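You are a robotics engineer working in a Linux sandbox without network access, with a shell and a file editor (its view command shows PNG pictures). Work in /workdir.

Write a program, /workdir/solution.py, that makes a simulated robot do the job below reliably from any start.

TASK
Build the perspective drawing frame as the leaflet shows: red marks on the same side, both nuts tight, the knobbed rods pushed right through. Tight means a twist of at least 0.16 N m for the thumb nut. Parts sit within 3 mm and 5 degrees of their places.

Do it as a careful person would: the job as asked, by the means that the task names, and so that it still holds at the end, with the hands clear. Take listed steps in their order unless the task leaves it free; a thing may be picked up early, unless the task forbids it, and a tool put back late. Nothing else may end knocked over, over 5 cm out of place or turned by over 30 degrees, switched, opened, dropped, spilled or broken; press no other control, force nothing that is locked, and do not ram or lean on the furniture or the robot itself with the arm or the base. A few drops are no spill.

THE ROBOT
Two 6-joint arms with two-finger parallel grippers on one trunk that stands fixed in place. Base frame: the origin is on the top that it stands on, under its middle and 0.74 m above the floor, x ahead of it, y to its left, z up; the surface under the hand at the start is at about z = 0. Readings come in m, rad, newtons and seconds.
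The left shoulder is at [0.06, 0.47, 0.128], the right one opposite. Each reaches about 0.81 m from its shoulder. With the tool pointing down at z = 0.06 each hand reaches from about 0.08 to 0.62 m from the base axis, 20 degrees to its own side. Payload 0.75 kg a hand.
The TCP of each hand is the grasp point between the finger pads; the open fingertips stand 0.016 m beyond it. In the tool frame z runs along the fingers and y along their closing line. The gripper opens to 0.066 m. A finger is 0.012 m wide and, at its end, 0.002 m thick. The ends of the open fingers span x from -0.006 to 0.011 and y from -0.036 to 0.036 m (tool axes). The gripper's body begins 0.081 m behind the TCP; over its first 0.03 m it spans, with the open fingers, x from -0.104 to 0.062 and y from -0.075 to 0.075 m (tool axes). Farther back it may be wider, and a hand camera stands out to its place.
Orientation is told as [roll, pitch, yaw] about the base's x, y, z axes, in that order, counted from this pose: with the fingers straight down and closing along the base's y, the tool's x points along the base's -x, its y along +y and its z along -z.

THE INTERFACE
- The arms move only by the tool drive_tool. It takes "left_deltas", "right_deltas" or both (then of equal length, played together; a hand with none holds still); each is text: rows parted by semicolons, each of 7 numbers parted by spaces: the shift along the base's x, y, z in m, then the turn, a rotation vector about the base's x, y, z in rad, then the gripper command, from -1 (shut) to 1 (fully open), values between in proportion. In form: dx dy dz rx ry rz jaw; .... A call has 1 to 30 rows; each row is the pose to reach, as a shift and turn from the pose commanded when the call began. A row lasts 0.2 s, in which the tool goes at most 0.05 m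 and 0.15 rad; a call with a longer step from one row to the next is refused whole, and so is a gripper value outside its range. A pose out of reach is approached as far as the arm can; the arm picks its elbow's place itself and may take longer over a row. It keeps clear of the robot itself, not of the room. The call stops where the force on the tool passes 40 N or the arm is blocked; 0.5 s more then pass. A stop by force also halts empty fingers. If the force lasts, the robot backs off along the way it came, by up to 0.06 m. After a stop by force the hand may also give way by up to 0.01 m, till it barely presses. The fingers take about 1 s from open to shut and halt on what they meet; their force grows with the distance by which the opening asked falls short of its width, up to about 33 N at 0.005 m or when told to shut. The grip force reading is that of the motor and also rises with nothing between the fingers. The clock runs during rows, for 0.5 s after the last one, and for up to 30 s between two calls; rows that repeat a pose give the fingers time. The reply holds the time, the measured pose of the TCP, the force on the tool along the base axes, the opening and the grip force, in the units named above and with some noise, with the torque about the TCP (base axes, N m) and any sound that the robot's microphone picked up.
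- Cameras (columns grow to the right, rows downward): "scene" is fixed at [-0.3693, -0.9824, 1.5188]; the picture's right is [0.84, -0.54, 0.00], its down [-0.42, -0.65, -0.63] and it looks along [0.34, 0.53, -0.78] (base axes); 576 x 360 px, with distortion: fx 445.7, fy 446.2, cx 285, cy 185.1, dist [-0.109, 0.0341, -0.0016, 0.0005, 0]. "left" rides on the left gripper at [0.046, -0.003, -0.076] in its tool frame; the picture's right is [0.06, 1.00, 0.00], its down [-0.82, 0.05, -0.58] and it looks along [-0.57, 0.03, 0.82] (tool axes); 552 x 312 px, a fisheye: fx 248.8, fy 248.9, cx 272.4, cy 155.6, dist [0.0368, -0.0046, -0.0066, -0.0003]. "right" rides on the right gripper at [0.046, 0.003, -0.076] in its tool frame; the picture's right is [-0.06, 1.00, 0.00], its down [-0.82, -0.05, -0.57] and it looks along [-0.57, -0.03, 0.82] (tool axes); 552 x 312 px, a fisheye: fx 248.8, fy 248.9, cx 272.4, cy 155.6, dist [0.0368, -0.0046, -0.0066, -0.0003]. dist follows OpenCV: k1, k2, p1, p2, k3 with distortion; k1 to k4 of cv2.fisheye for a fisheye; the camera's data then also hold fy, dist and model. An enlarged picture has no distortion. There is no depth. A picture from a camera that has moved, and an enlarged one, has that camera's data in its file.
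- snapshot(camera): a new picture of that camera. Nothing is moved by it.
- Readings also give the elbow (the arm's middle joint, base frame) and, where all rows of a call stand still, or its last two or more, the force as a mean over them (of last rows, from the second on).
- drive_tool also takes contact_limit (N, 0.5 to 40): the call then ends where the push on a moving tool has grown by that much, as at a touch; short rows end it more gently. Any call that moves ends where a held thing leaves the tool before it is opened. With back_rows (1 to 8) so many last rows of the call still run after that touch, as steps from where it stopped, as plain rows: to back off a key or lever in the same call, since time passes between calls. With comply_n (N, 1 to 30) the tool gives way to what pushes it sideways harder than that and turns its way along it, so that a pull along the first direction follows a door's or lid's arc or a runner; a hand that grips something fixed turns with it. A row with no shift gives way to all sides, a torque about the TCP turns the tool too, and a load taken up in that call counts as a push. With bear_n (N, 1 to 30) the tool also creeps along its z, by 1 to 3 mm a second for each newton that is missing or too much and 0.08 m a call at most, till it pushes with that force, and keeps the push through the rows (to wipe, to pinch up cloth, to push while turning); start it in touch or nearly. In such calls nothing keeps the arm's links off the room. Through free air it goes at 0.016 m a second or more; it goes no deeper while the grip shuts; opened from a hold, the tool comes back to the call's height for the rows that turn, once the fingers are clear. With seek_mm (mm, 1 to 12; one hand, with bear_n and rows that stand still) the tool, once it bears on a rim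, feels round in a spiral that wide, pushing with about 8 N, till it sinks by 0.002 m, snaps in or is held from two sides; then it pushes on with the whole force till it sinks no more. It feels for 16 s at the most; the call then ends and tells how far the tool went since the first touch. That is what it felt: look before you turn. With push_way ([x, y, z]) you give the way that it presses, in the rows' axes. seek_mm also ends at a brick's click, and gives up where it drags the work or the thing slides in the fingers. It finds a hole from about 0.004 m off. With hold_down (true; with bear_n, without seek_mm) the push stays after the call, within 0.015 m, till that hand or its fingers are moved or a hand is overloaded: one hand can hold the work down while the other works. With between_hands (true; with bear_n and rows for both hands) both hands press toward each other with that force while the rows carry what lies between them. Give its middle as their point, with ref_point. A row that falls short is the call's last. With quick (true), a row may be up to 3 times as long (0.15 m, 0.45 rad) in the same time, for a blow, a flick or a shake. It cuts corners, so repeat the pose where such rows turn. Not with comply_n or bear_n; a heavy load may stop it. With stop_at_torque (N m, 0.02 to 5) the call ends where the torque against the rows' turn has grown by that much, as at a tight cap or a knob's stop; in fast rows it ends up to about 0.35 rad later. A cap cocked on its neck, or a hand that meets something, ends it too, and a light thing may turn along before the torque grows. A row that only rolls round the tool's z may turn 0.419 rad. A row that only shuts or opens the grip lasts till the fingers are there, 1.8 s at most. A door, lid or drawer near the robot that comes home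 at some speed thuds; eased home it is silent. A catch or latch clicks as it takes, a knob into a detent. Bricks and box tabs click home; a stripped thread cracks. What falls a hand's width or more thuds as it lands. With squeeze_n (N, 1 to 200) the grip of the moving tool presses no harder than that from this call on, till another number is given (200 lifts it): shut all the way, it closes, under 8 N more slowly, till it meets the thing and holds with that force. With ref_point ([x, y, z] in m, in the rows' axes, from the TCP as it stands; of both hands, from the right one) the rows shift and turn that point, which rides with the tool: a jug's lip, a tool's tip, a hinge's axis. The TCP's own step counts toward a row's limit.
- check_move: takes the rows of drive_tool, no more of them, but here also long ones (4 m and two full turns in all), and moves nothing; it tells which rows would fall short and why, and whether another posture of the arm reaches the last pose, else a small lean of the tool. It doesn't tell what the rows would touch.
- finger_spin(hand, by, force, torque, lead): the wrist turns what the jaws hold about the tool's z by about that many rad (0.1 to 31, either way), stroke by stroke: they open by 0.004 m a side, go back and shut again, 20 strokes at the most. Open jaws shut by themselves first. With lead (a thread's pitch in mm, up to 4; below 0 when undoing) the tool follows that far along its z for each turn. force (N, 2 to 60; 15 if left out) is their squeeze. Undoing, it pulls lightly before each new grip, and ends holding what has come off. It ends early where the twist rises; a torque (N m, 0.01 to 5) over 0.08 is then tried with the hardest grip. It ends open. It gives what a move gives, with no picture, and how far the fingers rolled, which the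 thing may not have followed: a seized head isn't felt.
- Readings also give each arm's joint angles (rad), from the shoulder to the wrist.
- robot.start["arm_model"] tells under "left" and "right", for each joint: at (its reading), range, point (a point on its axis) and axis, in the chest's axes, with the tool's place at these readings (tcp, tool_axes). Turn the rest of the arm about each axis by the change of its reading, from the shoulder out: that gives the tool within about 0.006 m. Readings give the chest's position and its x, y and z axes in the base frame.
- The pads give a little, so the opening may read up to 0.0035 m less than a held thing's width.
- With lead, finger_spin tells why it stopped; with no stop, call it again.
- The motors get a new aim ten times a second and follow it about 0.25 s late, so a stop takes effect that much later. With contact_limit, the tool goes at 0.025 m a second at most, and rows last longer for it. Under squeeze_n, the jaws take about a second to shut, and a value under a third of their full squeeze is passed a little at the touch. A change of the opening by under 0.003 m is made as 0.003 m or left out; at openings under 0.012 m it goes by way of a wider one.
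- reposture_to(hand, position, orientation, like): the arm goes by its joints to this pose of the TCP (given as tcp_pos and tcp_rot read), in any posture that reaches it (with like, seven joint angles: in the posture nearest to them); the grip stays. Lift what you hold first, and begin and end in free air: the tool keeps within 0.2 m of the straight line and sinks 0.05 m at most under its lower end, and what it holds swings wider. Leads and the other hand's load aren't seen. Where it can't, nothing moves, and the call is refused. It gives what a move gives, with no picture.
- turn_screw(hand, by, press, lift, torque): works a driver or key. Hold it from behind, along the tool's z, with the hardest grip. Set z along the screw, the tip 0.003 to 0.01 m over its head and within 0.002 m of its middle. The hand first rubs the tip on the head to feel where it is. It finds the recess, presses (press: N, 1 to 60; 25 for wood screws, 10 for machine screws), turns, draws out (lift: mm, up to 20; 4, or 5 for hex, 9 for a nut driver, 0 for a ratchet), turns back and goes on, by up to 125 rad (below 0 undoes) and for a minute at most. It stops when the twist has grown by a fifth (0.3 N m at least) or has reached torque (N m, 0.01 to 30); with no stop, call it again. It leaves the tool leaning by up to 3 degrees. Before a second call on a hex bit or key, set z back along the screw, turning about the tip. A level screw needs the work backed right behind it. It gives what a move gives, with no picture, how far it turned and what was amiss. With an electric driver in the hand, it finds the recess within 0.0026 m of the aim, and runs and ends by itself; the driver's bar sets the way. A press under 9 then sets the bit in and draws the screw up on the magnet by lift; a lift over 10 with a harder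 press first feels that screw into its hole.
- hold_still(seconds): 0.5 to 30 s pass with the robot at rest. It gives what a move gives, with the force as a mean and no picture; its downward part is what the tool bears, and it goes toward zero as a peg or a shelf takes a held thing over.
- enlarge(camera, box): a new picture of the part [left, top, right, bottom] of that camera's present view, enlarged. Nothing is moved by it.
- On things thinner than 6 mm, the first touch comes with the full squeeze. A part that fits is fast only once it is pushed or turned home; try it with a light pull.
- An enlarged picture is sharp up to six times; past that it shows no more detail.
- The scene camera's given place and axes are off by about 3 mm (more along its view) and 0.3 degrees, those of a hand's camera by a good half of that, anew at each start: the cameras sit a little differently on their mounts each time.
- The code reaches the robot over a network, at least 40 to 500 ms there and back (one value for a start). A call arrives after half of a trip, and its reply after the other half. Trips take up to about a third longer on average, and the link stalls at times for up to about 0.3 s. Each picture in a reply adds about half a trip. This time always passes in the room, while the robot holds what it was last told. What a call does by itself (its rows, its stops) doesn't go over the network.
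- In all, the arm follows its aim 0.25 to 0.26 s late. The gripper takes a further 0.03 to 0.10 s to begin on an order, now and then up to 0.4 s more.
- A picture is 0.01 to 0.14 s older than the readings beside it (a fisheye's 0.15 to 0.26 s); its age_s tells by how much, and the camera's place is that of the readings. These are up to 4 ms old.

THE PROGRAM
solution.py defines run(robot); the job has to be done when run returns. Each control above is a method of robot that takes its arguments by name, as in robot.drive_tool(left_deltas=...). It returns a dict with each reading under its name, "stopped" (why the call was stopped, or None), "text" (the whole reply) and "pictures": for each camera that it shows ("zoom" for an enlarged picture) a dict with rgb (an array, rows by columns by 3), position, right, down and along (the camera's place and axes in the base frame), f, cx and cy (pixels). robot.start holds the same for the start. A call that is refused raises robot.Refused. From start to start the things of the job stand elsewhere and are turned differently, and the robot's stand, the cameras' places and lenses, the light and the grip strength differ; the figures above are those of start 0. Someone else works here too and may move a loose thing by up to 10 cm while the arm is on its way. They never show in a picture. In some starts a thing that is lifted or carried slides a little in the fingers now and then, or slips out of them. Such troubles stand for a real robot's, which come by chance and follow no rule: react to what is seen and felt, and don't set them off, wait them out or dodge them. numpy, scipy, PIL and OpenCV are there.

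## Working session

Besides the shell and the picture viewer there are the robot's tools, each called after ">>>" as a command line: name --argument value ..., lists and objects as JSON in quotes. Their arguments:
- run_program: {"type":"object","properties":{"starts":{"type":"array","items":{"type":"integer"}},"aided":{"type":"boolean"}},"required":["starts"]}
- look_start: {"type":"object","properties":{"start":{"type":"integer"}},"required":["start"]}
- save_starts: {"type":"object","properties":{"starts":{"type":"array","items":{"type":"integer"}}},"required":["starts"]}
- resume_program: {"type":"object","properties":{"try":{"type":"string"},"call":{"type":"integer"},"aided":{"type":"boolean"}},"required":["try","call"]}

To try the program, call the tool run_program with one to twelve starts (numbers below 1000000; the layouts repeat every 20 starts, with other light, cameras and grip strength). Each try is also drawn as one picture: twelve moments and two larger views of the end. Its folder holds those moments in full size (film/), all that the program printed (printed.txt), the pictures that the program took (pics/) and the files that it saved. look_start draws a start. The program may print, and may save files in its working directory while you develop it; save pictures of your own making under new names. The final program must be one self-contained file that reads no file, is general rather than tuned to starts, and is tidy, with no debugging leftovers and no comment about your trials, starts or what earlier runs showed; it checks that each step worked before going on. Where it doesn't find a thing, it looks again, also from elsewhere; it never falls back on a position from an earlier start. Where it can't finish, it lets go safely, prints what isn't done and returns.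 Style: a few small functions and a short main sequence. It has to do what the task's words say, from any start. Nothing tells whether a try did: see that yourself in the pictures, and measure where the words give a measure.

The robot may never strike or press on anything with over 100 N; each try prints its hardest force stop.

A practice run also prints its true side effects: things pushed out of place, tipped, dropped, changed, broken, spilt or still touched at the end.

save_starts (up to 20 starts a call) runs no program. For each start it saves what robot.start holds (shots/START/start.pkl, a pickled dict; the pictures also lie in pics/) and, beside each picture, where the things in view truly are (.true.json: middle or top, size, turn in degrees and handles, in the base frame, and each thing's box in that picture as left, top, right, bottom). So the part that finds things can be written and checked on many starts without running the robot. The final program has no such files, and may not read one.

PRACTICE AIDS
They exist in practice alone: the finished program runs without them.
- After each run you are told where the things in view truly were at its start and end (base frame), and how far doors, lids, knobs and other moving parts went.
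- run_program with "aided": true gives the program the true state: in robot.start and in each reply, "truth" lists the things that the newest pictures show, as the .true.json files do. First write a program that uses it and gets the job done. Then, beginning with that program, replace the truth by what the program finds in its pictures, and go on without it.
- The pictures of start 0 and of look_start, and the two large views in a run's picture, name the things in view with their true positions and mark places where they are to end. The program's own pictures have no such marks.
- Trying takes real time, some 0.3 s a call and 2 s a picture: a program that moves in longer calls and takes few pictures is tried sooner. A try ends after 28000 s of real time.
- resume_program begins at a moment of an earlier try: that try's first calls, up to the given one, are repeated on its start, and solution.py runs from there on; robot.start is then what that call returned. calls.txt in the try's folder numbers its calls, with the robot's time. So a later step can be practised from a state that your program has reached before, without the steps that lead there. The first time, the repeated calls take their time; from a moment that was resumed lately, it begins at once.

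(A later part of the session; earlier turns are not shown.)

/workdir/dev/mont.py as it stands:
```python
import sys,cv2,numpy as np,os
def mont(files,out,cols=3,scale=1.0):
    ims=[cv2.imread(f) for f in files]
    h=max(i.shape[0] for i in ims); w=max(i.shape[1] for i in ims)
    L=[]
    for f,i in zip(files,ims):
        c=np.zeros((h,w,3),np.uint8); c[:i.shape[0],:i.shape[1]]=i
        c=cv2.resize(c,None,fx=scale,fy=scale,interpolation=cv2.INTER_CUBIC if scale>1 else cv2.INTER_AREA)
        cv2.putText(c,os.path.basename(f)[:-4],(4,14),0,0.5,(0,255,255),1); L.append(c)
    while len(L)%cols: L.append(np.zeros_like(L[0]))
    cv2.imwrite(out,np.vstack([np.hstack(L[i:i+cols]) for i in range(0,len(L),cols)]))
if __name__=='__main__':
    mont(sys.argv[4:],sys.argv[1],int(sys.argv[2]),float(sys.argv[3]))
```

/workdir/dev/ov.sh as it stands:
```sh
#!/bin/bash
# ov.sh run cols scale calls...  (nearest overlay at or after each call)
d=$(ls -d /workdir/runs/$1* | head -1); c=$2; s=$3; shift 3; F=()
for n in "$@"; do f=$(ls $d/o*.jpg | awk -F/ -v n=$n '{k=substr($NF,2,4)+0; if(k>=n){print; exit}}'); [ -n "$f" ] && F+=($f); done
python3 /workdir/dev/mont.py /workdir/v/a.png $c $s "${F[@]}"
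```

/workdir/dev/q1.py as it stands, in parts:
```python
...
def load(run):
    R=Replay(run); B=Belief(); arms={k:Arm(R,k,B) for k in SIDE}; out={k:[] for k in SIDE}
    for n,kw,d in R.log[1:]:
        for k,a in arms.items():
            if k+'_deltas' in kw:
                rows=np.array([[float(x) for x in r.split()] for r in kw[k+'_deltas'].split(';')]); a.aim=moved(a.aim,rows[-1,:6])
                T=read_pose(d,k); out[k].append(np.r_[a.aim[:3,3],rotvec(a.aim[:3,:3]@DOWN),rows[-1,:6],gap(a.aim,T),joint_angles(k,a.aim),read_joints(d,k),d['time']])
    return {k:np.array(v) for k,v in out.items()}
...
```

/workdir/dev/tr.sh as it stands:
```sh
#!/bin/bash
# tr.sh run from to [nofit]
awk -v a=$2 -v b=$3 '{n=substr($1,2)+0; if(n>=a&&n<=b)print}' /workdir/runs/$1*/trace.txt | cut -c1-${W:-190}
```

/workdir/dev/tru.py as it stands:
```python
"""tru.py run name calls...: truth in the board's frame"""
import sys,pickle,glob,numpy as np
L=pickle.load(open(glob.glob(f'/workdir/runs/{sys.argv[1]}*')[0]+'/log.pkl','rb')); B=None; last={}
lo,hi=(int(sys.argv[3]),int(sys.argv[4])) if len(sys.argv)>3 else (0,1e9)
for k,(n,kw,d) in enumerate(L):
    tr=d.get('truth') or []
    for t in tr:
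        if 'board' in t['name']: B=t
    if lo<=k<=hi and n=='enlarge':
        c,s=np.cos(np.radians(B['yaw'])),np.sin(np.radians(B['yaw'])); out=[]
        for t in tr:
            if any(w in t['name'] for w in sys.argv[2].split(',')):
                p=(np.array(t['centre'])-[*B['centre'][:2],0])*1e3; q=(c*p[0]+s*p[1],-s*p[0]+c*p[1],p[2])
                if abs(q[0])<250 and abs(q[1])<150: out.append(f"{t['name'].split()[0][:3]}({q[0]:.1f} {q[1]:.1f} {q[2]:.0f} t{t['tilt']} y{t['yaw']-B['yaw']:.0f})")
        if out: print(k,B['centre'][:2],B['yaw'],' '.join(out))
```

```bash
cd /workdir; grep -v "fit@\|   [lr] n" runs/022_start11/trace.txt | cut -c1-260 | grep -v "look ->\|line_up"; python3 dev/tru.py 022 nut,upright,rail 20 290 | cut -c1-200 | awk 'NR%2==0' | tail -22
```

```text
[1 419s] install ===== nut
[1 419s] fetch nut (466.7 -167.6 10.8) yaw 36.5 z (0.0 0.0 1.0) by right tilt 0 w 24 cost 2.1 cpu 2
[9 440s] fetch -> opening 21.1
[19 465s] peck nut (-0.2 -0.0 3.0)
[20 466s] stroke 0 (-0.1 0.2 6.5) op 0.0216 14.5 tw 0.024108010784866674
[21 476s]    after (2.0 1.6 6.2) op 0.0217 tw 0.09444285961557725 turned 5.70366628341861 None None (-1.6 -2.3 -3.2)
[28 488s] stroke 1 (-0.5 -1.3 5.4) op 0.0218 9.5 tw -0.01998455783216223
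[29 499s]    after (1.1 -0.9 4.3) op 0.0217 tw 0.10050623387097025 turned 5.576899190947477 None None (2.0 3.1 2.2)
[36 511s] stroke 2 (-0.9 0.6 4.7) op 0.0218 9.9 tw -0.010610868006890298
[37 520s]    after (-0.9 1.2 3.7) op 0.0217 tw 0.061288373060344875 turned 5.589151750570899 None None (2.2 2.3 0.7)
[44 532s] stroke 3 (-0.1 0.2 4.2) op 0.0223 9.3 tw 0.01010150109477724
[45 541s]    after (0.2 -0.2 3.5) op 0.0217 tw 0.06961900692496083 turned 5.586855374539306 None None (2.8 6.0 5.2)
[52 553s] stroke 4 (-0.2 -0.7 2.9) op 0.0218 10.0 tw 0.009920862237154802
[53 561s]    after (-0.0 0.7 2.2) op 0.0217 tw 0.09990786636318903 turned 5.57978917944056 None None (2.2 0.9 1.0)
[60 573s] stroke 5 (-0.8 -0.4 2.0) op 0.0218 9.8 tw -0.0007602049082852358
[61 582s]    after (-0.2 0.1 0.8) op 0.0217 tw 0.09020641641091529 turned 5.585684564178371 None None (1.6 1.3 1.3)
[68 594s] stroke 6 (-0.4 -0.3 1.4) op 0.0217 9.9 tw 0.029367977986297176
[69 603s]    after (1.4 -1.1 0.3) op 0.0218 tw -0.13065223750091257 turned 4.679123925160406 stopped in row 20 (right hand): the torque grew by the amount asked; the commanded pose is now the measured one None (-1.9 -2.0 0.5)
[77 617s]    tight (0.2 0.4 1.0) op 0.0211 33.7 tw 0.05963565153439554 turned 0.20075390353142586 stopped in row 7 (right hand): the torque grew by the amount asked; the commanded pose is now the measured one None (-0.7 -2.2 0.1)
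[78 618s]       more (0.2 0.4 1.0) op 0.0211 tw 0.18 turned 0.203 None None (1.0 0.9 1.3)
[79 619s]       more (0.3 0.3 1.0) op 0.0211 tw 0.31 turned 0.217 None None (1.9 1.4 1.8)
[80 620s]       more (0.3 0.2 1.0) op 0.0211 tw 0.35 turned 0.232 None None (1.2 2.4 2.2)
[81 621s]       more (0.5 0.3 1.0) op 0.0211 tw 0.28 turned 0.245 None None (-0.3 -1.5 -0.8)
[82 622s]       more (0.5 0.3 1.0) op 0.0211 tw 0.35 turned 0.259 None None (0.3 0.8 -0.1)
[83 623s]       more (0.4 0.3 1.0) op 0.0211 tw 0.36 turned 0.273 None None (1.1 1.8 2.1)
[84 624s]       more (0.6 0.4 0.8) op 0.0211 tw 0.34 turned 0.285 None None (0.0 -1.6 -0.6)
[85 625s]       more (0.6 0.4 0.9) op 0.0211 tw 0.36 turned 0.306 None None (1.2 -0.1 0.6)
[86 626s]       more (0.6 0.4 0.8) op 0.0211 tw 0.39 turned 0.318 None None (0.3 -0.5 1.4)
[87 627s]       more (0.7 0.4 0.8) op 0.0211 tw 0.34 turned 0.327 None None (-0.7 -0.5 -0.1)
[88 628s]       more (0.6 0.4 0.8) op 0.0213 tw 0.39 turned 0.346 None None (1.7 2.2 1.9)
[89 629s]       more (0.9 0.4 0.8) op 0.0213 tw 0.39 turned 0.358 None None (-0.1 -0.2 0.6)
[90 630s]       more (0.5 0.4 0.8) op 0.0213 tw 0.40 turned 0.377 None None (1.8 0.8 2.3)
[91 631s]       more (0.7 0.4 0.8) op 0.0213 tw 0.32 turned 0.388 None None (-0.6 -1.8 1.4)
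[96 636s] install -> done
[97 637s] install ===== nut
[97 637s] fetch nut (416.0 -54.0 10.8) yaw -1.1 z (-0.0 0.0 1.0) by right tilt 15 w 24 cost 4.8 cpu 12
[105 660s] fetch -> opening 22.5
[106 663s] put_down (170.0 25.4 25.0)
[115 684s] fetch nut (169.0 25.2 35.8) yaw -90.0 z (0.0 0.0 1.0) by left tilt 0 w 24 cost 2.4 cpu 16
[124 713s] fetch -> opening 22.5
[133 736s] peck nut (0.3 0.6 3.4)
[134 738s] stroke 0 (0.1 1.5 6.1) op 0.0223 12.6 tw -0.06030378168933407
[135 744s]    after (1.3 0.5 4.4) op 0.0217 tw 0.0730841552582135 turned -5.543258190937438 None None (-1.0 1.6 1.5)
[142 757s] stroke 1 (0.1 0.3 5.9) op 0.0218 9.6 tw -0.06037357085591345
[143 763s]    after (1.0 -0.9 4.8) op 0.0217 tw 0.060815434387389455 turned -5.57821711202237 None None (2.0 -2.1 3.8)
[150 775s] stroke 2 (0.2 -0.0 5.0) op 0.0217 9.6 tw -0.06004266737949433
[151 782s]    after (1.6 -1.7 4.0) op 0.0217 tw 0.07056102543365507 turned -5.593955454340178 None None (-1.1 1.6 1.3)
[158 794s] stroke 3 (0.2 -0.2 4.2) op 0.0218 9.8 tw -0.029095621871200184
[159 801s]    after (0.3 -0.9 3.2) op 0.0217 tw 0.10157560014761498 turned -5.580110070389153 None None (1.0 0.9 3.3)
[166 814s] stroke 4 (0.1 0.0 3.3) op 0.0218 9.9 tw -0.049655796046733924
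[167 822s]    after (2.8 -0.4 1.2) op 0.0217 tw 0.09006924127943769 turned -5.585974309393574 None None (-2.3 3.4 -1.0)
[174 834s] stroke 5 (-0.1 0.1 2.3) op 0.0218 9.3 tw -0.039613246774550914
[175 841s]    after (0.9 -0.8 0.6) op 0.0217 tw 0.05961817644106438 turned -5.5888975048369485 None None (0.0 0.6 2.9)
[182 854s] stroke 6 (-0.0 0.1 1.6) op 0.0218 9.8 tw 0.00025564716215625345
[183 859s]    after (1.2 -2.3 0.9) op 0.0218 tw -0.16058957074814598 turned -4.874289448544245 stopped in row 21 (left hand): the torque grew by the amount asked; the commanded pose is now the measured one None (-1.0 -0.2 -0.3)
[192 878s]    tight (0.3 0.4 0.8) op 0.0211 33.1 tw -0.240411777378803 turned -0.39699400506371285 stopped in row 12 (left hand): the torque grew by the amount asked; the commanded pose is now the measured one None (1.1 -0.4 0.5)
[193 879s]       more (0.3 0.5 0.8) op 0.0211 tw 0.14 turned -0.397 None None (-1.2 -0.8 -0.3)
[194 880s]       more (0.2 0.4 0.8) op 0.0211 tw 0.27 turned -0.409 None None (-1.6 0.1 -0.8)
[195 881s]       more (0.2 0.3 0.9) op 0.0211 tw 0.29 turned -0.423 None None (-0.1 -0.1 -0.6)
[196 882s]       more (0.1 0.4 1.0) op 0.0211 tw 0.29 turned -0.437 None None (-1.5 1.7 -2.9)
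[197 883s]       more (-0.0 0.5 0.9) op 0.0211 tw 0.27 turned -0.451 None None (0.3 -0.2 0.4)
[198 884s]       more (0.0 0.4 0.9) op 0.0211 tw 0.24 turned -0.465 None None (-0.9 2.2 -2.0)
[199 885s]       more (-0.2 0.5 1.0) op 0.0211 tw 0.26 turned -0.479 None None (0.3 -1.0 2.8)
[200 886s]       more (-0.3 0.4 1.0) op 0.0211 tw 0.33 turned -0.493 None None (-0.5 -0.6 0.4)
[201 887s]       more (-0.3 0.4 1.0) op 0.0211 tw 0.30 turned -0.508 None None (-0.4 -0.3 -0.3)
[202 888s]       more (-0.3 0.5 1.0) op 0.0211 tw 0.29 turned -0.522 None None (-0.5 0.9 -1.2)
[203 889s]       more (-0.4 0.5 1.0) op 0.0211 tw 0.32 turned -0.540 None None (-2.4 0.8 -1.5)
[204 890s]       more (-0.3 0.4 1.0) op 0.0211 tw 0.31 turned -0.554 None None (-1.5 0.4 -1.4)
[205 891s]       more (-0.5 0.6 1.0) op 0.0213 tw 0.30 turned -0.569 None None (0.1 -0.6 -0.7)
[206 892s]       more (-0.5 0.5 1.0) op 0.0213 tw 0.32 turned -0.583 None None (-1.4 -0.1 -2.7)
[211 898s] install -> done
[212 899s] install ===== knobbed rod
[212 899s] fetch knobbed rod (339.2 -315.0 20.8) yaw 112.5 z (0.0 -1.0 -0.0) by right tilt -45 w 15 cost 2.3 cpu 24
[220 921s] fetch -> opening 14.3
[223 927s]    tip swung (0.0 0.0 0.0)
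[226 932s]    tip swung (0.0 0.0 0.0)
[228 935s]    tip swung (0.0 0.0 0.0)
[229 939s] peck knobbed rod (-1.5 0.8 0.5)
[229 939s] enter -> 212 True (-1.5 0.8 207.5)
[238 961s] peck knobbed rod (-0.4 0.2 -0.1)
[238 961s] enter -> 30 True (-0.4 0.2 24.9)
[240 964s] wiggle (5, 0.003) at (-1.0 0.5 2.5)
[242 972s] wiggle (5, 0.006) at (-1.4 1.3 2.0)
[244 979s] wiggle (8, 0.006) at (-1.0 1.0 1.7)
[246 986s] wiggle (8, 0.003) at (-1.2 1.3 1.5)
[250 994s] press_home -> True (0.2 1.0 2.0)
[253 999s] install -> done
[253 999s] install ===== knobbed rod
[253 999s] fetch knobbed rod (390.6 -312.7 20.8) yaw 116.5 z (0.0 -1.0 -0.0) by right tilt -45 w 15 cost 2.2 cpu 27
[261 1018s] fetch -> opening 14.3
[264 1024s]    tip swung (0.0 0.0 0.0)
[268 1032s]    tip swung (0.0 0.0 0.0)
[270 1035s]    tip swung (0.0 0.0 0.0)
[271 1039s] peck knobbed rod (-1.0 1.0 0.8)
[271 1039s] enter -> 212 True (-1.0 1.0 207.8)
[280 1061s] peck knobbed rod (1.1 1.2 0.0)
[280 1061s] enter -> 30 True (1.1 1.2 25.0)
[282 1064s] wiggle (5, 0.003) at (0.9 2.7 2.7)
[284 1072s] wiggle (5, 0.006) at (-0.5 2.0 2.4)
[286 1079s] wiggle (8, 0.006) at (-0.6 2.4 1.7)
[290 1087s] press_home -> True (3.8 0.7 0.9)
[293 1092s] install -> done
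[293 1092s] install ===== post
[293 1092s] fetch post (242.0 430.5 27.9) yaw 160.7 z (-0.0 0.0 1.0) by left tilt 0 w 16 cost 0.0 cpu 29
[300 1109s] fetch -> opening 15.3
[309 1132s] peck post (-0.4 -0.1 0.2)
[309 1132s] enter -> 14 True (-0.4 -0.1 9.2)
[312 1134s] press_home -> True (-0.3 0.3 -0.4)
[315 1139s] install -> done
[315 1139s] install ===== peep sight
[315 1139s] fetch peep sight (248.0 226.9 46.5) yaw -88.1 z (0.0 -0.0 1.0) by left tilt 16 w 5 cost 0.9 cpu 32
[322 1157s] fetch -> opening 4.5
[332 1180s] peck peep sight (0.9 -0.4 0.0)
[332 1180s] enter -> 16 True (0.9 -0.4 11.0)
[334 1183s] wiggle (5, 0.003) at (1.9 -0.5 2.0)
[336 1190s] wiggle (5, 0.006) at (1.6 -0.7 1.7)
[338 1197s] wiggle (8, 0.006) at (1.3 -0.4 1.5)
[342 1205s] press_home -> True (1.0 -0.6 0.8)
[345 1210s] install -> done
[345 1210s] cpu 34.898842365
33 [0.215, 0.038] -94.0 dri(90.7 65.5 97 t0 y-2) dri(-90.7 64.8 97 t0 y-1) hea(0.2 69.2 165 t0 y0) thu(91.7 65.6 186 t0 y149)
49 [0.215, 0.038] -94.0 dri(90.7 65.5 97 t0 y-2) dri(-90.7 64.8 97 t0 y-1) hea(0.2 69.2 165 t0 y0) thu(90.7 65.5 184 t0 y239)
65 [0.215, 0.038] -94.0 dri(90.7 65.5 97 t0 y-2) dri(-90.8 65.8 97 t0 y0) hea(1.2 69.3 165 t0 y0) thu(90.7 65.5 182 t0 y-31)
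96 [0.215, 0.038] -94.0 dri(90.7 65.5 97 t0 y-3) dri(-90.8 65.8 97 t0 y0) hea(1.1 70.2 165 t0 y0) thu(90.7 65.5 181 t0 y46)
103 [0.215, 0.038] -94.0 dri(90.7 65.5 97 t0 y-3) dri(-90.8 65.8 97 t0 y0) hea(1.1 70.2 165 t0 y0) thu(90.7 65.5 181 t0 y46)
120 [0.215, 0.038] -94.0 dri(90.7 65.5 97 t0 y-3) dri(-90.8 65.8 97 t0 y0) hea(1.1 70.2 165 t0 y0) thu(13.8 -40.1 34 t0 y126) thu(90.7 65.5 181 t0 y46)
128 [0.215, 0.038] -94.0 dri(90.7 65.5 97 t0 y-3) dri(-90.8 65.8 97 t0 y0) hea(1.1 70.2 165 t0 y0) thu(-93.7 64.6 222 t0 y27) thu(90.7 65.5 181 t0 y46)
132 [0.215, 0.038] -94.0 dri(90.7 65.5 97 t0 y-3) dri(-90.8 65.8 97 t0 y0) hea(1.1 70.2 165 t0 y0) thu(-91.8 65.8 193 t2 y27) thu(90.7 65.5 181 t0 y46)
147 [0.215, 0.038] -94.0 dri(90.7 65.5 97 t0 y-2) dri(-90.7 64.8 97 t0 y-3) hea(1.2 69.3 165 t0 y0) thu(-90.7 64.8 186 t0 y127) thu(90.7 65.5 181 t0 y47)
163 [0.215, 0.038] -94.0 dri(90.7 65.5 97 t0 y-2) dri(-90.7 64.8 97 t0 y-3) hea(1.2 69.3 165 t0 y0) thu(-90.7 64.8 184 t0 y217) thu(90.7 65.5 181 t0 y47)
179 [0.215, 0.038] -94.0 dri(90.7 65.5 97 t0 y-2) dri(-90.7 64.8 97 t0 y-2) hea(1.2 69.3 165 t0 y1) thu(-89.7 64.9 182 t0 y-53) thu(90.7 65.5 181 t0 y47)
211 [0.215, 0.038] -94.0 dri(90.7 64.5 97 t0 y-2) dri(-90.7 64.8 97 t0 y-3) hea(0.2 69.2 165 t0 y0) thu(-90.7 64.8 182 t0 y12) thu(90.7 64.5 182 t0 y47)
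218 [0.215, 0.038] -94.0 dri(90.7 64.5 97 t0 y-2) dri(-90.7 64.8 97 t0 y-3) hea(0.2 69.2 165 t0 y0) thu(-90.7 64.8 182 t0 y12) thu(90.7 64.5 182 t0 y47)
226 [0.215, 0.038] -94.0 dri(90.7 64.5 97 t0 y-2) dri(-90.7 64.8 97 t0 y-3) hea(0.2 69.2 165 t0 y0) thu(-90.7 64.8 182 t0 y12) thu(90.7 64.5 182 t0 y47)
233 [0.215, 0.038] -94.0 dri(90.7 65.5 97 t0 y-2) dri(-90.7 64.8 97 t0 y-2) hea(0.2 69.2 165 t0 y1) thu(-90.7 64.8 181 t0 y13) thu(90.7 65.5 181 t0 y47)
250 [0.216, 0.039] -94.0 dri(90.7 65.5 98 t0 y-2) dri(-91.7 63.8 97 t0 y-2) hea(0.2 69.2 165 t0 y1) thu(-91.7 64.8 182 t0 y13) thu(90.7 65.5 182 t0 y48)
259 [0.216, 0.039] -94.0 dri(90.7 65.5 98 t0 y-2) dri(-90.7 64.8 97 t0 y-2) hea(0.2 69.2 165 t0 y1) thu(-91.7 64.8 182 t0 y13) thu(90.6 66.5 182 t0 y48)
268 [0.216, 0.039] -94.0 dri(90.7 65.5 98 t0 y-2) dri(-90.7 64.8 97 t0 y-2) hea(0.2 69.2 165 t0 y1) thu(-91.7 64.8 182 t0 y13) thu(90.6 66.5 182 t0 y48)
275 [0.216, 0.039] -94.0 dri(90.7 65.5 97 t0 y-1) dri(-91.7 64.8 97 t0 y-2) hea(0.2 69.2 165 t0 y1) thu(-91.7 64.8 182 t0 y13) thu(90.6 66.5 182 t0 y48)
290 [0.216, 0.039] -94.0 dri(89.8 63.4 99 t2 y-1) dri(-91.5 61.8 98 t2 y-2) hea(-0.5 65.1 166 t2 y1) thu(-92.4 59.7 182 t2 y13) thu(89.9 61.4 183 t2 y48)
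```

```bash
cd /workdir; python3 - <<'E'
import pickle,numpy as np,glob
L=pickle.load(open('/workdir/runs/022_start11/log.pkl','rb'))
for rng,side in ((range(67,97),'right'),(range(181,212),'left')):
  for k in rng:
    d=L[k][2]
    if side+'_joint angles' not in d: continue
    n=[t for t in d.get('truth',[]) if 'nut' in t['name'] and t['centre'][2]>0.1 and (t['centre'][1]>0)==(side=='left')]
    u=[t for t in d.get('truth',[]) if 'upright' in t['name'] and (t['centre'][1]>0)==(side=='left')]
    print(k,'q6 %.1f'%np.degrees(d[side+'_joint angles'][6]),'tz',d[side+'_torque'][2],'nut',[t['yaw'] for t in n],'up',[t['yaw'] for t in u],d[side+'_opening'],d[side+'_grasp_force'], list(d['pictures']))
# grip strength by start
for f in sorted(glob.glob('/workdir/runs/*/log.pkl')):
    try: L=pickle.load(open(f,'rb'))
    except Exception: continue
    g=[max(e[2].get(s+'_grasp_force',0) for e in L if e[2].get(s+'_opening',0)>0.012 or e is L[0]) for s in('left','right')]
    if max(g)>10: print(f.split('/')[3],g)
E
```

```text
67 q6 -159.5 tz 0.02 nut [-121.0] up [-92.0] 0.0217 9.7 []
68 q6 -159.5 tz 0.03 nut [-121.0] up [-92.0] 0.0217 9.9 []
69 q6 108.6 tz -0.13 nut [-28.0] up [-95.0] 0.0218 10.2 []
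70 q6 108.4 tz -0.16 nut [-28.0] up [-95.0] 0.0217 9.7 []
71 q6 108.2 tz -0.08 nut [-29.0] up [-96.0] 0.0417 0.0 []
72 q6 -160.7 tz -0.06 nut [-29.0] up [-96.0] 0.0417 0.0 []
74 q6 -161.5 tz 0.07 nut [-29.0] up [-96.0] 0.0417 0.0 []
75 q6 -161.5 tz 0.1 nut [-29.0] up [-96.0] 0.0211 33.0 []
76 q6 -161.5 tz 0.01 nut [-29.0] up [-96.0] 0.0211 33.1 []
77 q6 -150.0 tz 0.06 nut [-39.0] up [-97.0] 0.0211 33.7 []
78 q6 -149.9 tz 0.18 nut [-39.0] up [-97.0] 0.0211 33.0 []
79 q6 -149.1 tz 0.31 nut [-40.0] up [-97.0] 0.0211 33.1 []
80 q6 -148.2 tz 0.35 nut [-41.0] up [-97.0] 0.0211 33.4 []
81 q6 -147.5 tz 0.28 nut [-42.0] up [-97.0] 0.0211 32.9 []
82 q6 -146.7 tz 0.35 nut [-42.0] up [-97.0] 0.0211 32.9 []
83 q6 -145.9 tz 0.36 nut [-43.0] up [-97.0] 0.0211 32.9 []
84 q6 -145.2 tz 0.34 nut [-44.0] up [-97.0] 0.0211 33.0 []
85 q6 -144.0 tz 0.36 nut [-45.0] up [-97.0] 0.0211 33.2 []
86 q6 -143.3 tz 0.39 nut [-45.0] up [-97.0] 0.0211 32.5 []
87 q6 -142.8 tz 0.34 nut [-46.0] up [-97.0] 0.0211 33.0 []
88 q6 -141.7 tz 0.39 nut [-46.0] up [-97.0] 0.0213 32.8 []
89 q6 -141.0 tz 0.39 nut [-47.0] up [-97.0] 0.0213 33.0 []
90 q6 -139.9 tz 0.4 nut [-48.0] up [-97.0] 0.0213 32.7 []
91 q6 -139.3 tz 0.32 nut [-48.0] up [-97.0] 0.0213 33.2 []
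92 q6 -139.4 tz 0.13 nut [-48.0] up [-97.0] 0.0213 33.0 []
93 q6 -139.4 tz -0.02 nut [-48.0] up [-97.0] 0.0423 0.1 []
94 q6 -139.4 tz 0.0 nut [-48.0] up [-97.0] 0.0423 0.2 []
95 q6 -139.1 tz 0.09 nut [-48.0] up [-97.0] 0.0423 0.1 []
181 q6 159.8 tz 0.06 nut [-145.0] up [-94.0] 0.0218 9.4 []
182 q6 159.7 tz 0.0 nut [-145.0] up [-94.0] 0.0218 9.8 []
183 q6 -119.6 tz -0.16 nut [-62.0] up [-97.0] 0.0218 9.9 []
184 q6 -119.4 tz -0.08 nut [-62.0] up [-97.0] 0.0217 10.3 []
185 q6 -119.4 tz -0.01 nut [-62.0] up [-97.0] 0.0417 0.0 []
186 q6 160.0 tz -0.06 nut [-62.0] up [-97.0] 0.0417 0.1 []
188 q6 160.3 tz -0.04 nut [-62.0] up [-97.0] 0.0417 0.1 []
189 q6 160.3 tz -0.08 nut [-62.0] up [-97.0] 0.0417 0.1 []
190 q6 160.4 tz -0.05 nut [-62.0] up [-97.0] 0.0218 33.3 []
191 q6 160.4 tz -0.01 nut [-62.0] up [-97.0] 0.0218 33.6 []
192 q6 137.7 tz -0.24 nut [-74.0] up [-97.0] 0.0211 33.1 []
193 q6 137.7 tz 0.14 nut [-74.0] up [-97.0] 0.0211 33.9 []
194 q6 137.0 tz 0.27 nut [-74.0] up [-97.0] 0.0211 32.9 []
195 q6 136.2 tz 0.29 nut [-75.0] up [-97.0] 0.0211 32.9 []
196 q6 135.4 tz 0.29 nut [-75.0] up [-97.0] 0.0211 33.0 []
197 q6 134.6 tz 0.27 nut [-76.0] up [-97.0] 0.0211 33.1 []
198 q6 133.8 tz 0.24 nut [-76.0] up [-97.0] 0.0211 33.1 []
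199 q6 133.0 tz 0.26 nut [-77.0] up [-97.0] 0.0211 32.8 []
200 q6 132.2 tz 0.33 nut [-78.0] up [-97.0] 0.0211 33.5 []
201 q6 131.3 tz 0.3 nut [-78.0] up [-97.0] 0.0211 32.9 []
202 q6 130.5 tz 0.29 nut [-79.0] up [-97.0] 0.0211 32.9 []
203 q6 129.5 tz 0.32 nut [-80.0] up [-97.0] 0.0211 33.2 []
204 q6 128.7 tz 0.31 nut [-81.0] up [-97.0] 0.0211 33.1 []
205 q6 127.8 tz 0.3 nut [-81.0] up [-97.0] 0.0213 33.1 []
206 q6 127.0 tz 0.32 nut [-82.0] up [-97.0] 0.0213 32.7 []
207 q6 126.9 tz 0.07 nut [-82.0] up [-97.0] 0.0213 32.6 []
208 q6 127.3 tz -0.06 nut [-82.0] up [-97.0] 0.0423 0.0 []
209 q6 127.3 tz -0.04 nut [-82.0] up [-97.0] 0.0423 0.0 []
210 q6 127.3 tz 0.03 nut [-82.0] up [-97.0] 0.0423 0.1 []
007_start1 [0.2, 28.4]
008_start1 [28.2, 0.2]
009_start1 [28.7, 28.6]
010_start0 [33.7, 0.2]
014_start10 [33.7, 34.2]
014_start11 [33.5, 33.5]
014_start5 [33.5, 33.2]
017_start1 [28.6, 28.5]
017_start10 [33.5, 33.2]
017_start11 [33.6, 33.5]
017_start5 [33.3, 33.0]
021_start11 [33.3, 33.5]
022_start11 [33.9, 33.7]
```

View /workdir/runs/022_start11/film.png

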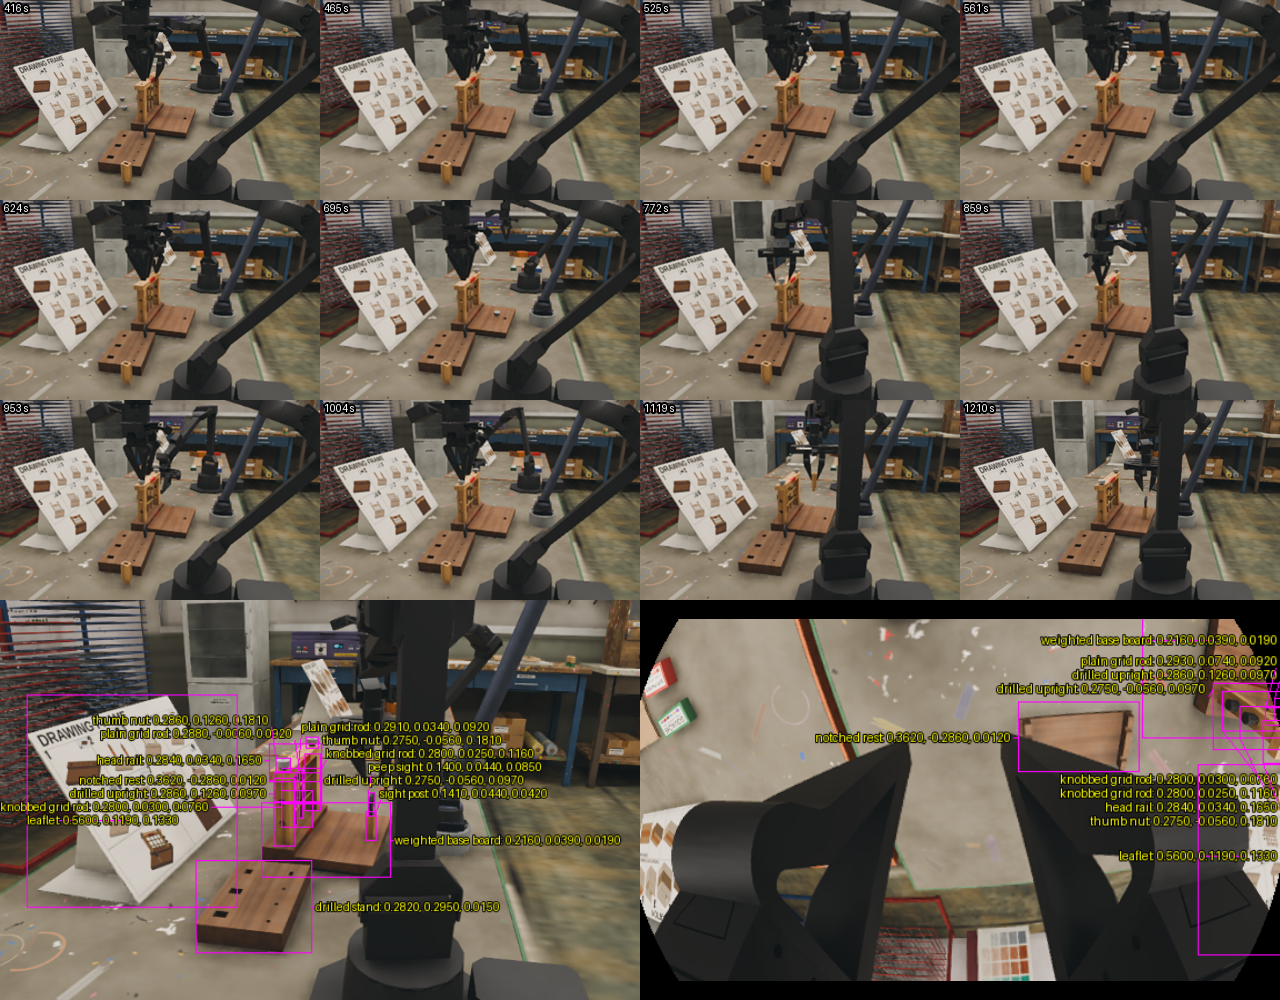

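```bash
cd /workdir; cat > dev/tru2.py <<'E'
"""tru2.py run names from to: truth in the board's frame after every call"""
import sys,pickle,glob,numpy as np
L=pickle.load(open(glob.glob(f'/workdir/runs/{sys.argv[1]}*')[0]+'/log.pkl','rb')); B=None; last=None
for k,(n,kw,d) in enumerate(L):
    tr=d.get('truth') or []
    for t in tr:
        if 'board' in t['name']: B=t
    if int(sys.argv[3])<=k<=int(sys.argv[4]):
        c,s=np.cos(np.radians(B['yaw'])),np.sin(np.radians(B['yaw'])); out=[]
        for t in tr:
            if any(w in t['name'] for w in sys.argv[2].split(',')):
                p=(np.array(t['centre'])-[*B['centre'][:2],0])*1e3; q=(c*p[0]+s*p[1],-s*p[0]+c*p[1],p[2])
                if abs(q[0])<300 and abs(q[1])<150: out.append(f"{t['name'].split()[0][:3]}({q[0]:.0f} {q[1]:.0f} {q[2]:.0f} t{t['tilt']} y{t['yaw']-B['yaw']:.0f})")
        line=f"{B['centre'][:2]} {B['yaw']} "+' '.join(out)
        if out and line!=last: print(k,n[0],line)
        last=line
E
python3 dev/tru2.py 022 knobbed,rail 228 296; W=170 dev/tr.sh 022 278 293
```

```text
228 e [0.215, 0.038] -94.0 kno(224 62 75 t90 y164) hea(0 69 165 t0 y0)
229 d [0.215, 0.038] -94.0 kno(214 64 75 t90 y110) hea(0 69 165 t0 y0)
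230 d [0.215, 0.038] -94.0 kno(39 66 77 t90 y49) hea(0 69 165 t0 y0)
231 d [0.215, 0.038] -94.0 kno(37 67 76 t89 y31) hea(0 69 165 t0 y1)
232 d [0.215, 0.038] -94.0 kno(37 67 77 t91 y206) hea(0 69 165 t0 y1)
234 d [0.215, 0.038] -94.0 kno(36 67 77 t91 y171) hea(0 69 165 t0 y1)
235 d [0.215, 0.038] -94.0 kno(36 67 78 t90 y175) hea(0 69 165 t0 y1)
236 d [0.215, 0.038] -94.0 kno(37 66 77 t90 y175) hea(0 69 165 t0 y1)
238 d [0.215, 0.038] -94.0 kno(27 65 77 t90 y135) hea(0 69 165 t0 y1)
239 d [0.215, 0.038] -94.0 kno(4 65 76 t90 y90) hea(0 69 165 t0 y1)
240 d [0.215, 0.038] -94.0 kno(4 65 77 t90 y112) hea(0 70 165 t0 y1)
241 d [0.215, 0.039] -94.0 kno(5 66 76 t90 y274) hea(0 69 165 t0 y1)
242 d [0.215, 0.039] -94.0 kno(5 66 76 t90 y272) hea(0 70 165 t0 y1)
243 d [0.216, 0.039] -94.0 kno(6 65 76 t90 y-32) hea(0 69 165 t0 y1)
244 d [0.216, 0.039] -94.0 kno(6 65 77 t90 y242) hea(0 69 165 t0 y1)
245 d [0.216, 0.039] -94.0 kno(6 65 77 t90 y-84) hea(0 69 165 t0 y1)
246 d [0.216, 0.039] -94.0 kno(5 64 77 t90 y273) hea(0 69 165 t0 y1)
247 d [0.216, 0.039] -94.0 kno(5 64 77 t90 y261) hea(0 69 165 t0 y1)
248 d [0.216, 0.039] -94.0 kno(5 64 77 t90 y263) hea(0 69 165 t0 y1)
249 d [0.216, 0.039] -94.0 kno(6 65 77 t90 y257) hea(0 69 165 t0 y1)
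252 d [0.216, 0.039] -94.0 kno(6 65 77 t90 y-81) hea(0 69 165 t0 y1)
263 d [0.216, 0.039] -94.0 kno(6 65 77 t90 y-81) kno(247 60 113 t90 y116) hea(0 69 165 t0 y1)
265 d [0.216, 0.039] -94.0 kno(6 65 77 t90 y-81) kno(218 59 119 t92 y175) hea(0 69 165 t0 y1)
266 d [0.216, 0.039] -94.0 kno(6 65 77 t90 y-81) kno(218 62 120 t92 y186) hea(0 69 165 t0 y1)
267 d [0.216, 0.039] -94.0 kno(6 65 77 t90 y-81) kno(217 61 118 t91 y189) hea(0 69 165 t0 y1)
268 e [0.216, 0.039] -94.0 kno(6 65 77 t90 y-81) kno(217 61 118 t91 y188) hea(0 69 165 t0 y1)
269 d [0.216, 0.039] -94.0 kno(6 65 77 t90 y-81) kno(218 61 118 t91 y174) hea(0 69 165 t0 y1)
270 e [0.216, 0.039] -94.0 kno(6 65 77 t90 y-81) kno(218 61 119 t91 y174) hea(0 69 165 t0 y1)
271 d [0.216, 0.039] -94.0 kno(6 65 77 t90 y-72) kno(209 64 117 t91 y129) hea(0 69 165 t0 y1)
272 d [0.216, 0.039] -94.0 kno(6 65 77 t90 y-76) kno(34 67 114 t87 y39) hea(0 69 165 t0 y1)
273 d [0.216, 0.039] -94.0 kno(5 66 77 t90 y271) kno(34 67 114 t87 y30) hea(0 69 165 t0 y1)
274 d [0.216, 0.039] -94.0 kno(4 65 77 t90 y271) kno(34 67 114 t88 y30) hea(0 69 165 t0 y1)
276 d [0.216, 0.039] -94.0 kno(5 64 76 t90 y271) kno(35 66 115 t88 y40) hea(0 68 165 t0 y1)
277 d [0.216, 0.039] -94.0 kno(5 63 77 t90 y90) kno(33 63 116 t89 y46) hea(0 66 165 t1 y1)
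278 d [0.216, 0.039] -94.0 kno(5 63 77 t90 y91) kno(35 64 116 t89 y51) hea(0 66 165 t1 y1)
280 d [0.216, 0.039] -94.0 kno(5 63 77 t90 y90) kno(28 63 117 t90 y105) hea(0 65 165 t1 y1)
281 d [0.216, 0.039] -94.0 kno(5 63 77 t90 y89) kno(5 62 118 t90 y97) hea(0 66 165 t1 y1)
282 d [0.216, 0.039] -94.0 kno(5 63 77 t90 y86) kno(5 63 117 t90 y93) hea(0 66 165 t1 y1)
283 d [0.216, 0.039] -94.0 kno(5 63 77 t90 y88) kno(5 62 117 t90 y92) hea(0 65 165 t1 y1)
284 d [0.216, 0.039] -94.0 kno(5 63 77 t90 y86) kno(5 62 117 t90 y91) hea(0 65 165 t1 y1)
285 d [0.216, 0.039] -94.0 kno(5 63 77 t90 y86) kno(5 62 117 t90 y87) hea(0 65 165 t1 y1)
286 d [0.216, 0.039] -94.0 kno(5 63 77 t90 y82) kno(5 63 117 t90 y86) hea(-1 66 165 t1 y1)
287 d [0.216, 0.039] -94.0 kno(5 63 77 t90 y75) kno(5 62 117 t90 y78) hea(-1 65 166 t1 y1)
288 d [0.216, 0.039] -94.0 kno(5 63 77 t90 y75) kno(4 62 117 t90 y69) hea(-1 65 166 t1 y1)
289 d [0.216, 0.039] -94.0 kno(5 63 77 t90 y76) kno(4 62 117 t90 y68) hea(-1 65 166 t2 y1)
291 d [0.216, 0.039] -94.0 kno(5 63 77 t90 y77) kno(4 62 117 t90 y67) hea(-1 65 166 t2 y1)
292 d [0.216, 0.039] -94.0 kno(5 64 77 t90 y-9) kno(5 64 117 t90 y-12) hea(-1 68 166 t0 y1)
293 d [0.216, 0.039] -94.0 kno(5 64 77 t90 y68) kno(10 64 117 t90 y90) hea(-1 67 166 t1 y1)
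[278 1057s]    r n9 to (267.0 -117.0 123.4) miss (1.4 2.1 1.1)(0.3 0.2 -0.3) F(0.9 -4.2 1.1) op 14.3  
[278 1057s] line_up -> (-2.4 2.2 31.8)
[279 1057s]    fit@279 board 0.49x53 moved (0.9 -0.1 0.3)(0.0 -0.0 -0.1) REJECTED
[279 1057s]    fit@279 upright 0.59x69 moved (1.0 -0.1 0.0)(0.0 0.1 0.0) REJECTED
[279 1057s]    fit@279 upright 0.00x0 moved (0.0 0.0 0.0)(0.0 0.0 0.0) REJECTED
[279 1057s]    fit@279 rail 0.88x42 moved (0.1 -0.0 0.7)(0.0 -0.2 -0.0) 
[279 1057s]    fit@279 knobbed rod 0.99x125 moved (0.0 -0.6 -2.2)(-1.5 -0.0 -0.0) 
[279 1057s] look -> True off (4.1 2.2 32.5)(0.3 -1.2 -0.2)
[280 1061s]    r n13 to (267.6 -107.5 123.4) miss (1.5 -0.1 -0.2)(-0.3 -0.2 0.1) F(1.3 -7.5 0.4) op 14.3 push 
[280 1061s] peck knobbed rod (1.1 1.2 0.0)
[280 1061s] enter -> 30 True (1.1 1.2 25.0)
[281 1063s]    r n7 to (269.3 -82.6 123.4) miss (1.5 -3.0 0.1)(-0.2 -0.1 -0.1) F(-1.5 -15.9 4.2) op 14.3 push 
[282 1064s]    r n2 to (269.3 -82.6 123.4) miss (1.9 -2.8 0.1)(-0.3 -0.0 -0.2) F(-1.7 -17.2 1.6) op 14.3 push 
[282 1064s] wiggle (5, 0.003) at (0.9 2.7 2.7)
[283 1070s]    r n26 to (269.1 -85.2 123.4) miss (1.3 -0.0 -0.2)(0.2 -0.1 -0.2) F(5.3 -1.4 -2.7) op 14.3 push 
[284 1072s]    r n2 to (269.3 -82.6 123.4) miss (1.1 -2.5 -0.2)(0.2 -0.1 -0.2) F(-1.8 -21.0 4.4) op 14.3 push 
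[284 1072s] wiggle (5, 0.006) at (-0.5 2.0 2.4)
[285 1078s]    r n26 to (269.1 -85.0 123.4) miss (1.4 0.3 -0.1)(0.2 0.0 -0.2) F(6.9 -2.1 0.6) op 14.3 push 
[286 1079s]    r n2 to (269.3 -82.6 123.4) miss (1.4 -1.8 -0.0)(0.1 -0.1 -0.2) F(-3.0 -23.0 3.7) op 14.3 push 
[286 1079s] wiggle (8, 0.006) at (-0.6 2.4 1.7)
[287 1085s]    r n26 to (269.2 -84.3 123.4) miss (1.1 0.8 0.5)(0.3 -0.5 -0.1) F(7.1 -6.0 -0.1) op 14.3 push 
[288 1086s]    r n2 to (269.3 -82.6 123.4) miss (0.8 -0.8 0.7)(0.0 -0.2 -0.1) F(-1.9 -19.5 2.3) op 14.3 push 
[289 1087s]    r n1 to (270.1 -83.4 124.1) miss (-0.0 0.0 -0.1)(-0.1 0.1 0.1) F(0.2 -6.3 -1.5) op 14.3 push 
[290 1087s]    fit@290 board 0.76x152 moved (0.2 -0.4 -0.4)(-0.1 0.0 0.0) 
[290 1087s]    fit@290 upright 0.42x90 moved (0.4 -0.0 0.1)(-0.0 0.0 0.1) REJECTED
[290 1087s]    fit@290 upright 0.00x0 moved (0.0 0.0 0.0)(0.0 0.0 0.0) REJECTED
[290 1087s]    fit@290 rail 0.53x49 moved (-0.1 -0.0 -0.0)(0.0 -0.0 -0.0) REJECTED
[290 1087s]    fit@290 knobbed rod 0.79x42 moved (-0.1 -0.4 -1.8)(-1.1 0.0 0.1) 
[290 1087s] look -> True off (3.8 0.7 0.9)(-0.0 -1.2 0.2)
[290 1087s] press_home -> True (3.8 0.7 0.9)
[291 1089s]    r n1 to (269.9 -83.1 124.3) miss (-0.2 -0.0 -0.0)(-0.0 0.1 0.1) F(0.6 -5.1 0.3) op 14.3 push 
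[293 1092s]    r n8 to (265.8 -122.1 161.5) miss (-5.3 2.0 -1.7)(-0.5 0.1 0.8) F(3.8 4.2 -0.5) op 32.3  
[293 1092s] install -> done
[293 1092s] install ===== post
[293 1092s] fetch post (242.0 430.5 27.9) yaw 160.7 z (-0.0 0.0 1.0) by left tilt 0 w 16 cost 0.0 cpu 29
```

```bash
cd /workdir; dev/ov.sh 022 3 0.7 226 233 237 250 279 290
```

```text
(no output)
```

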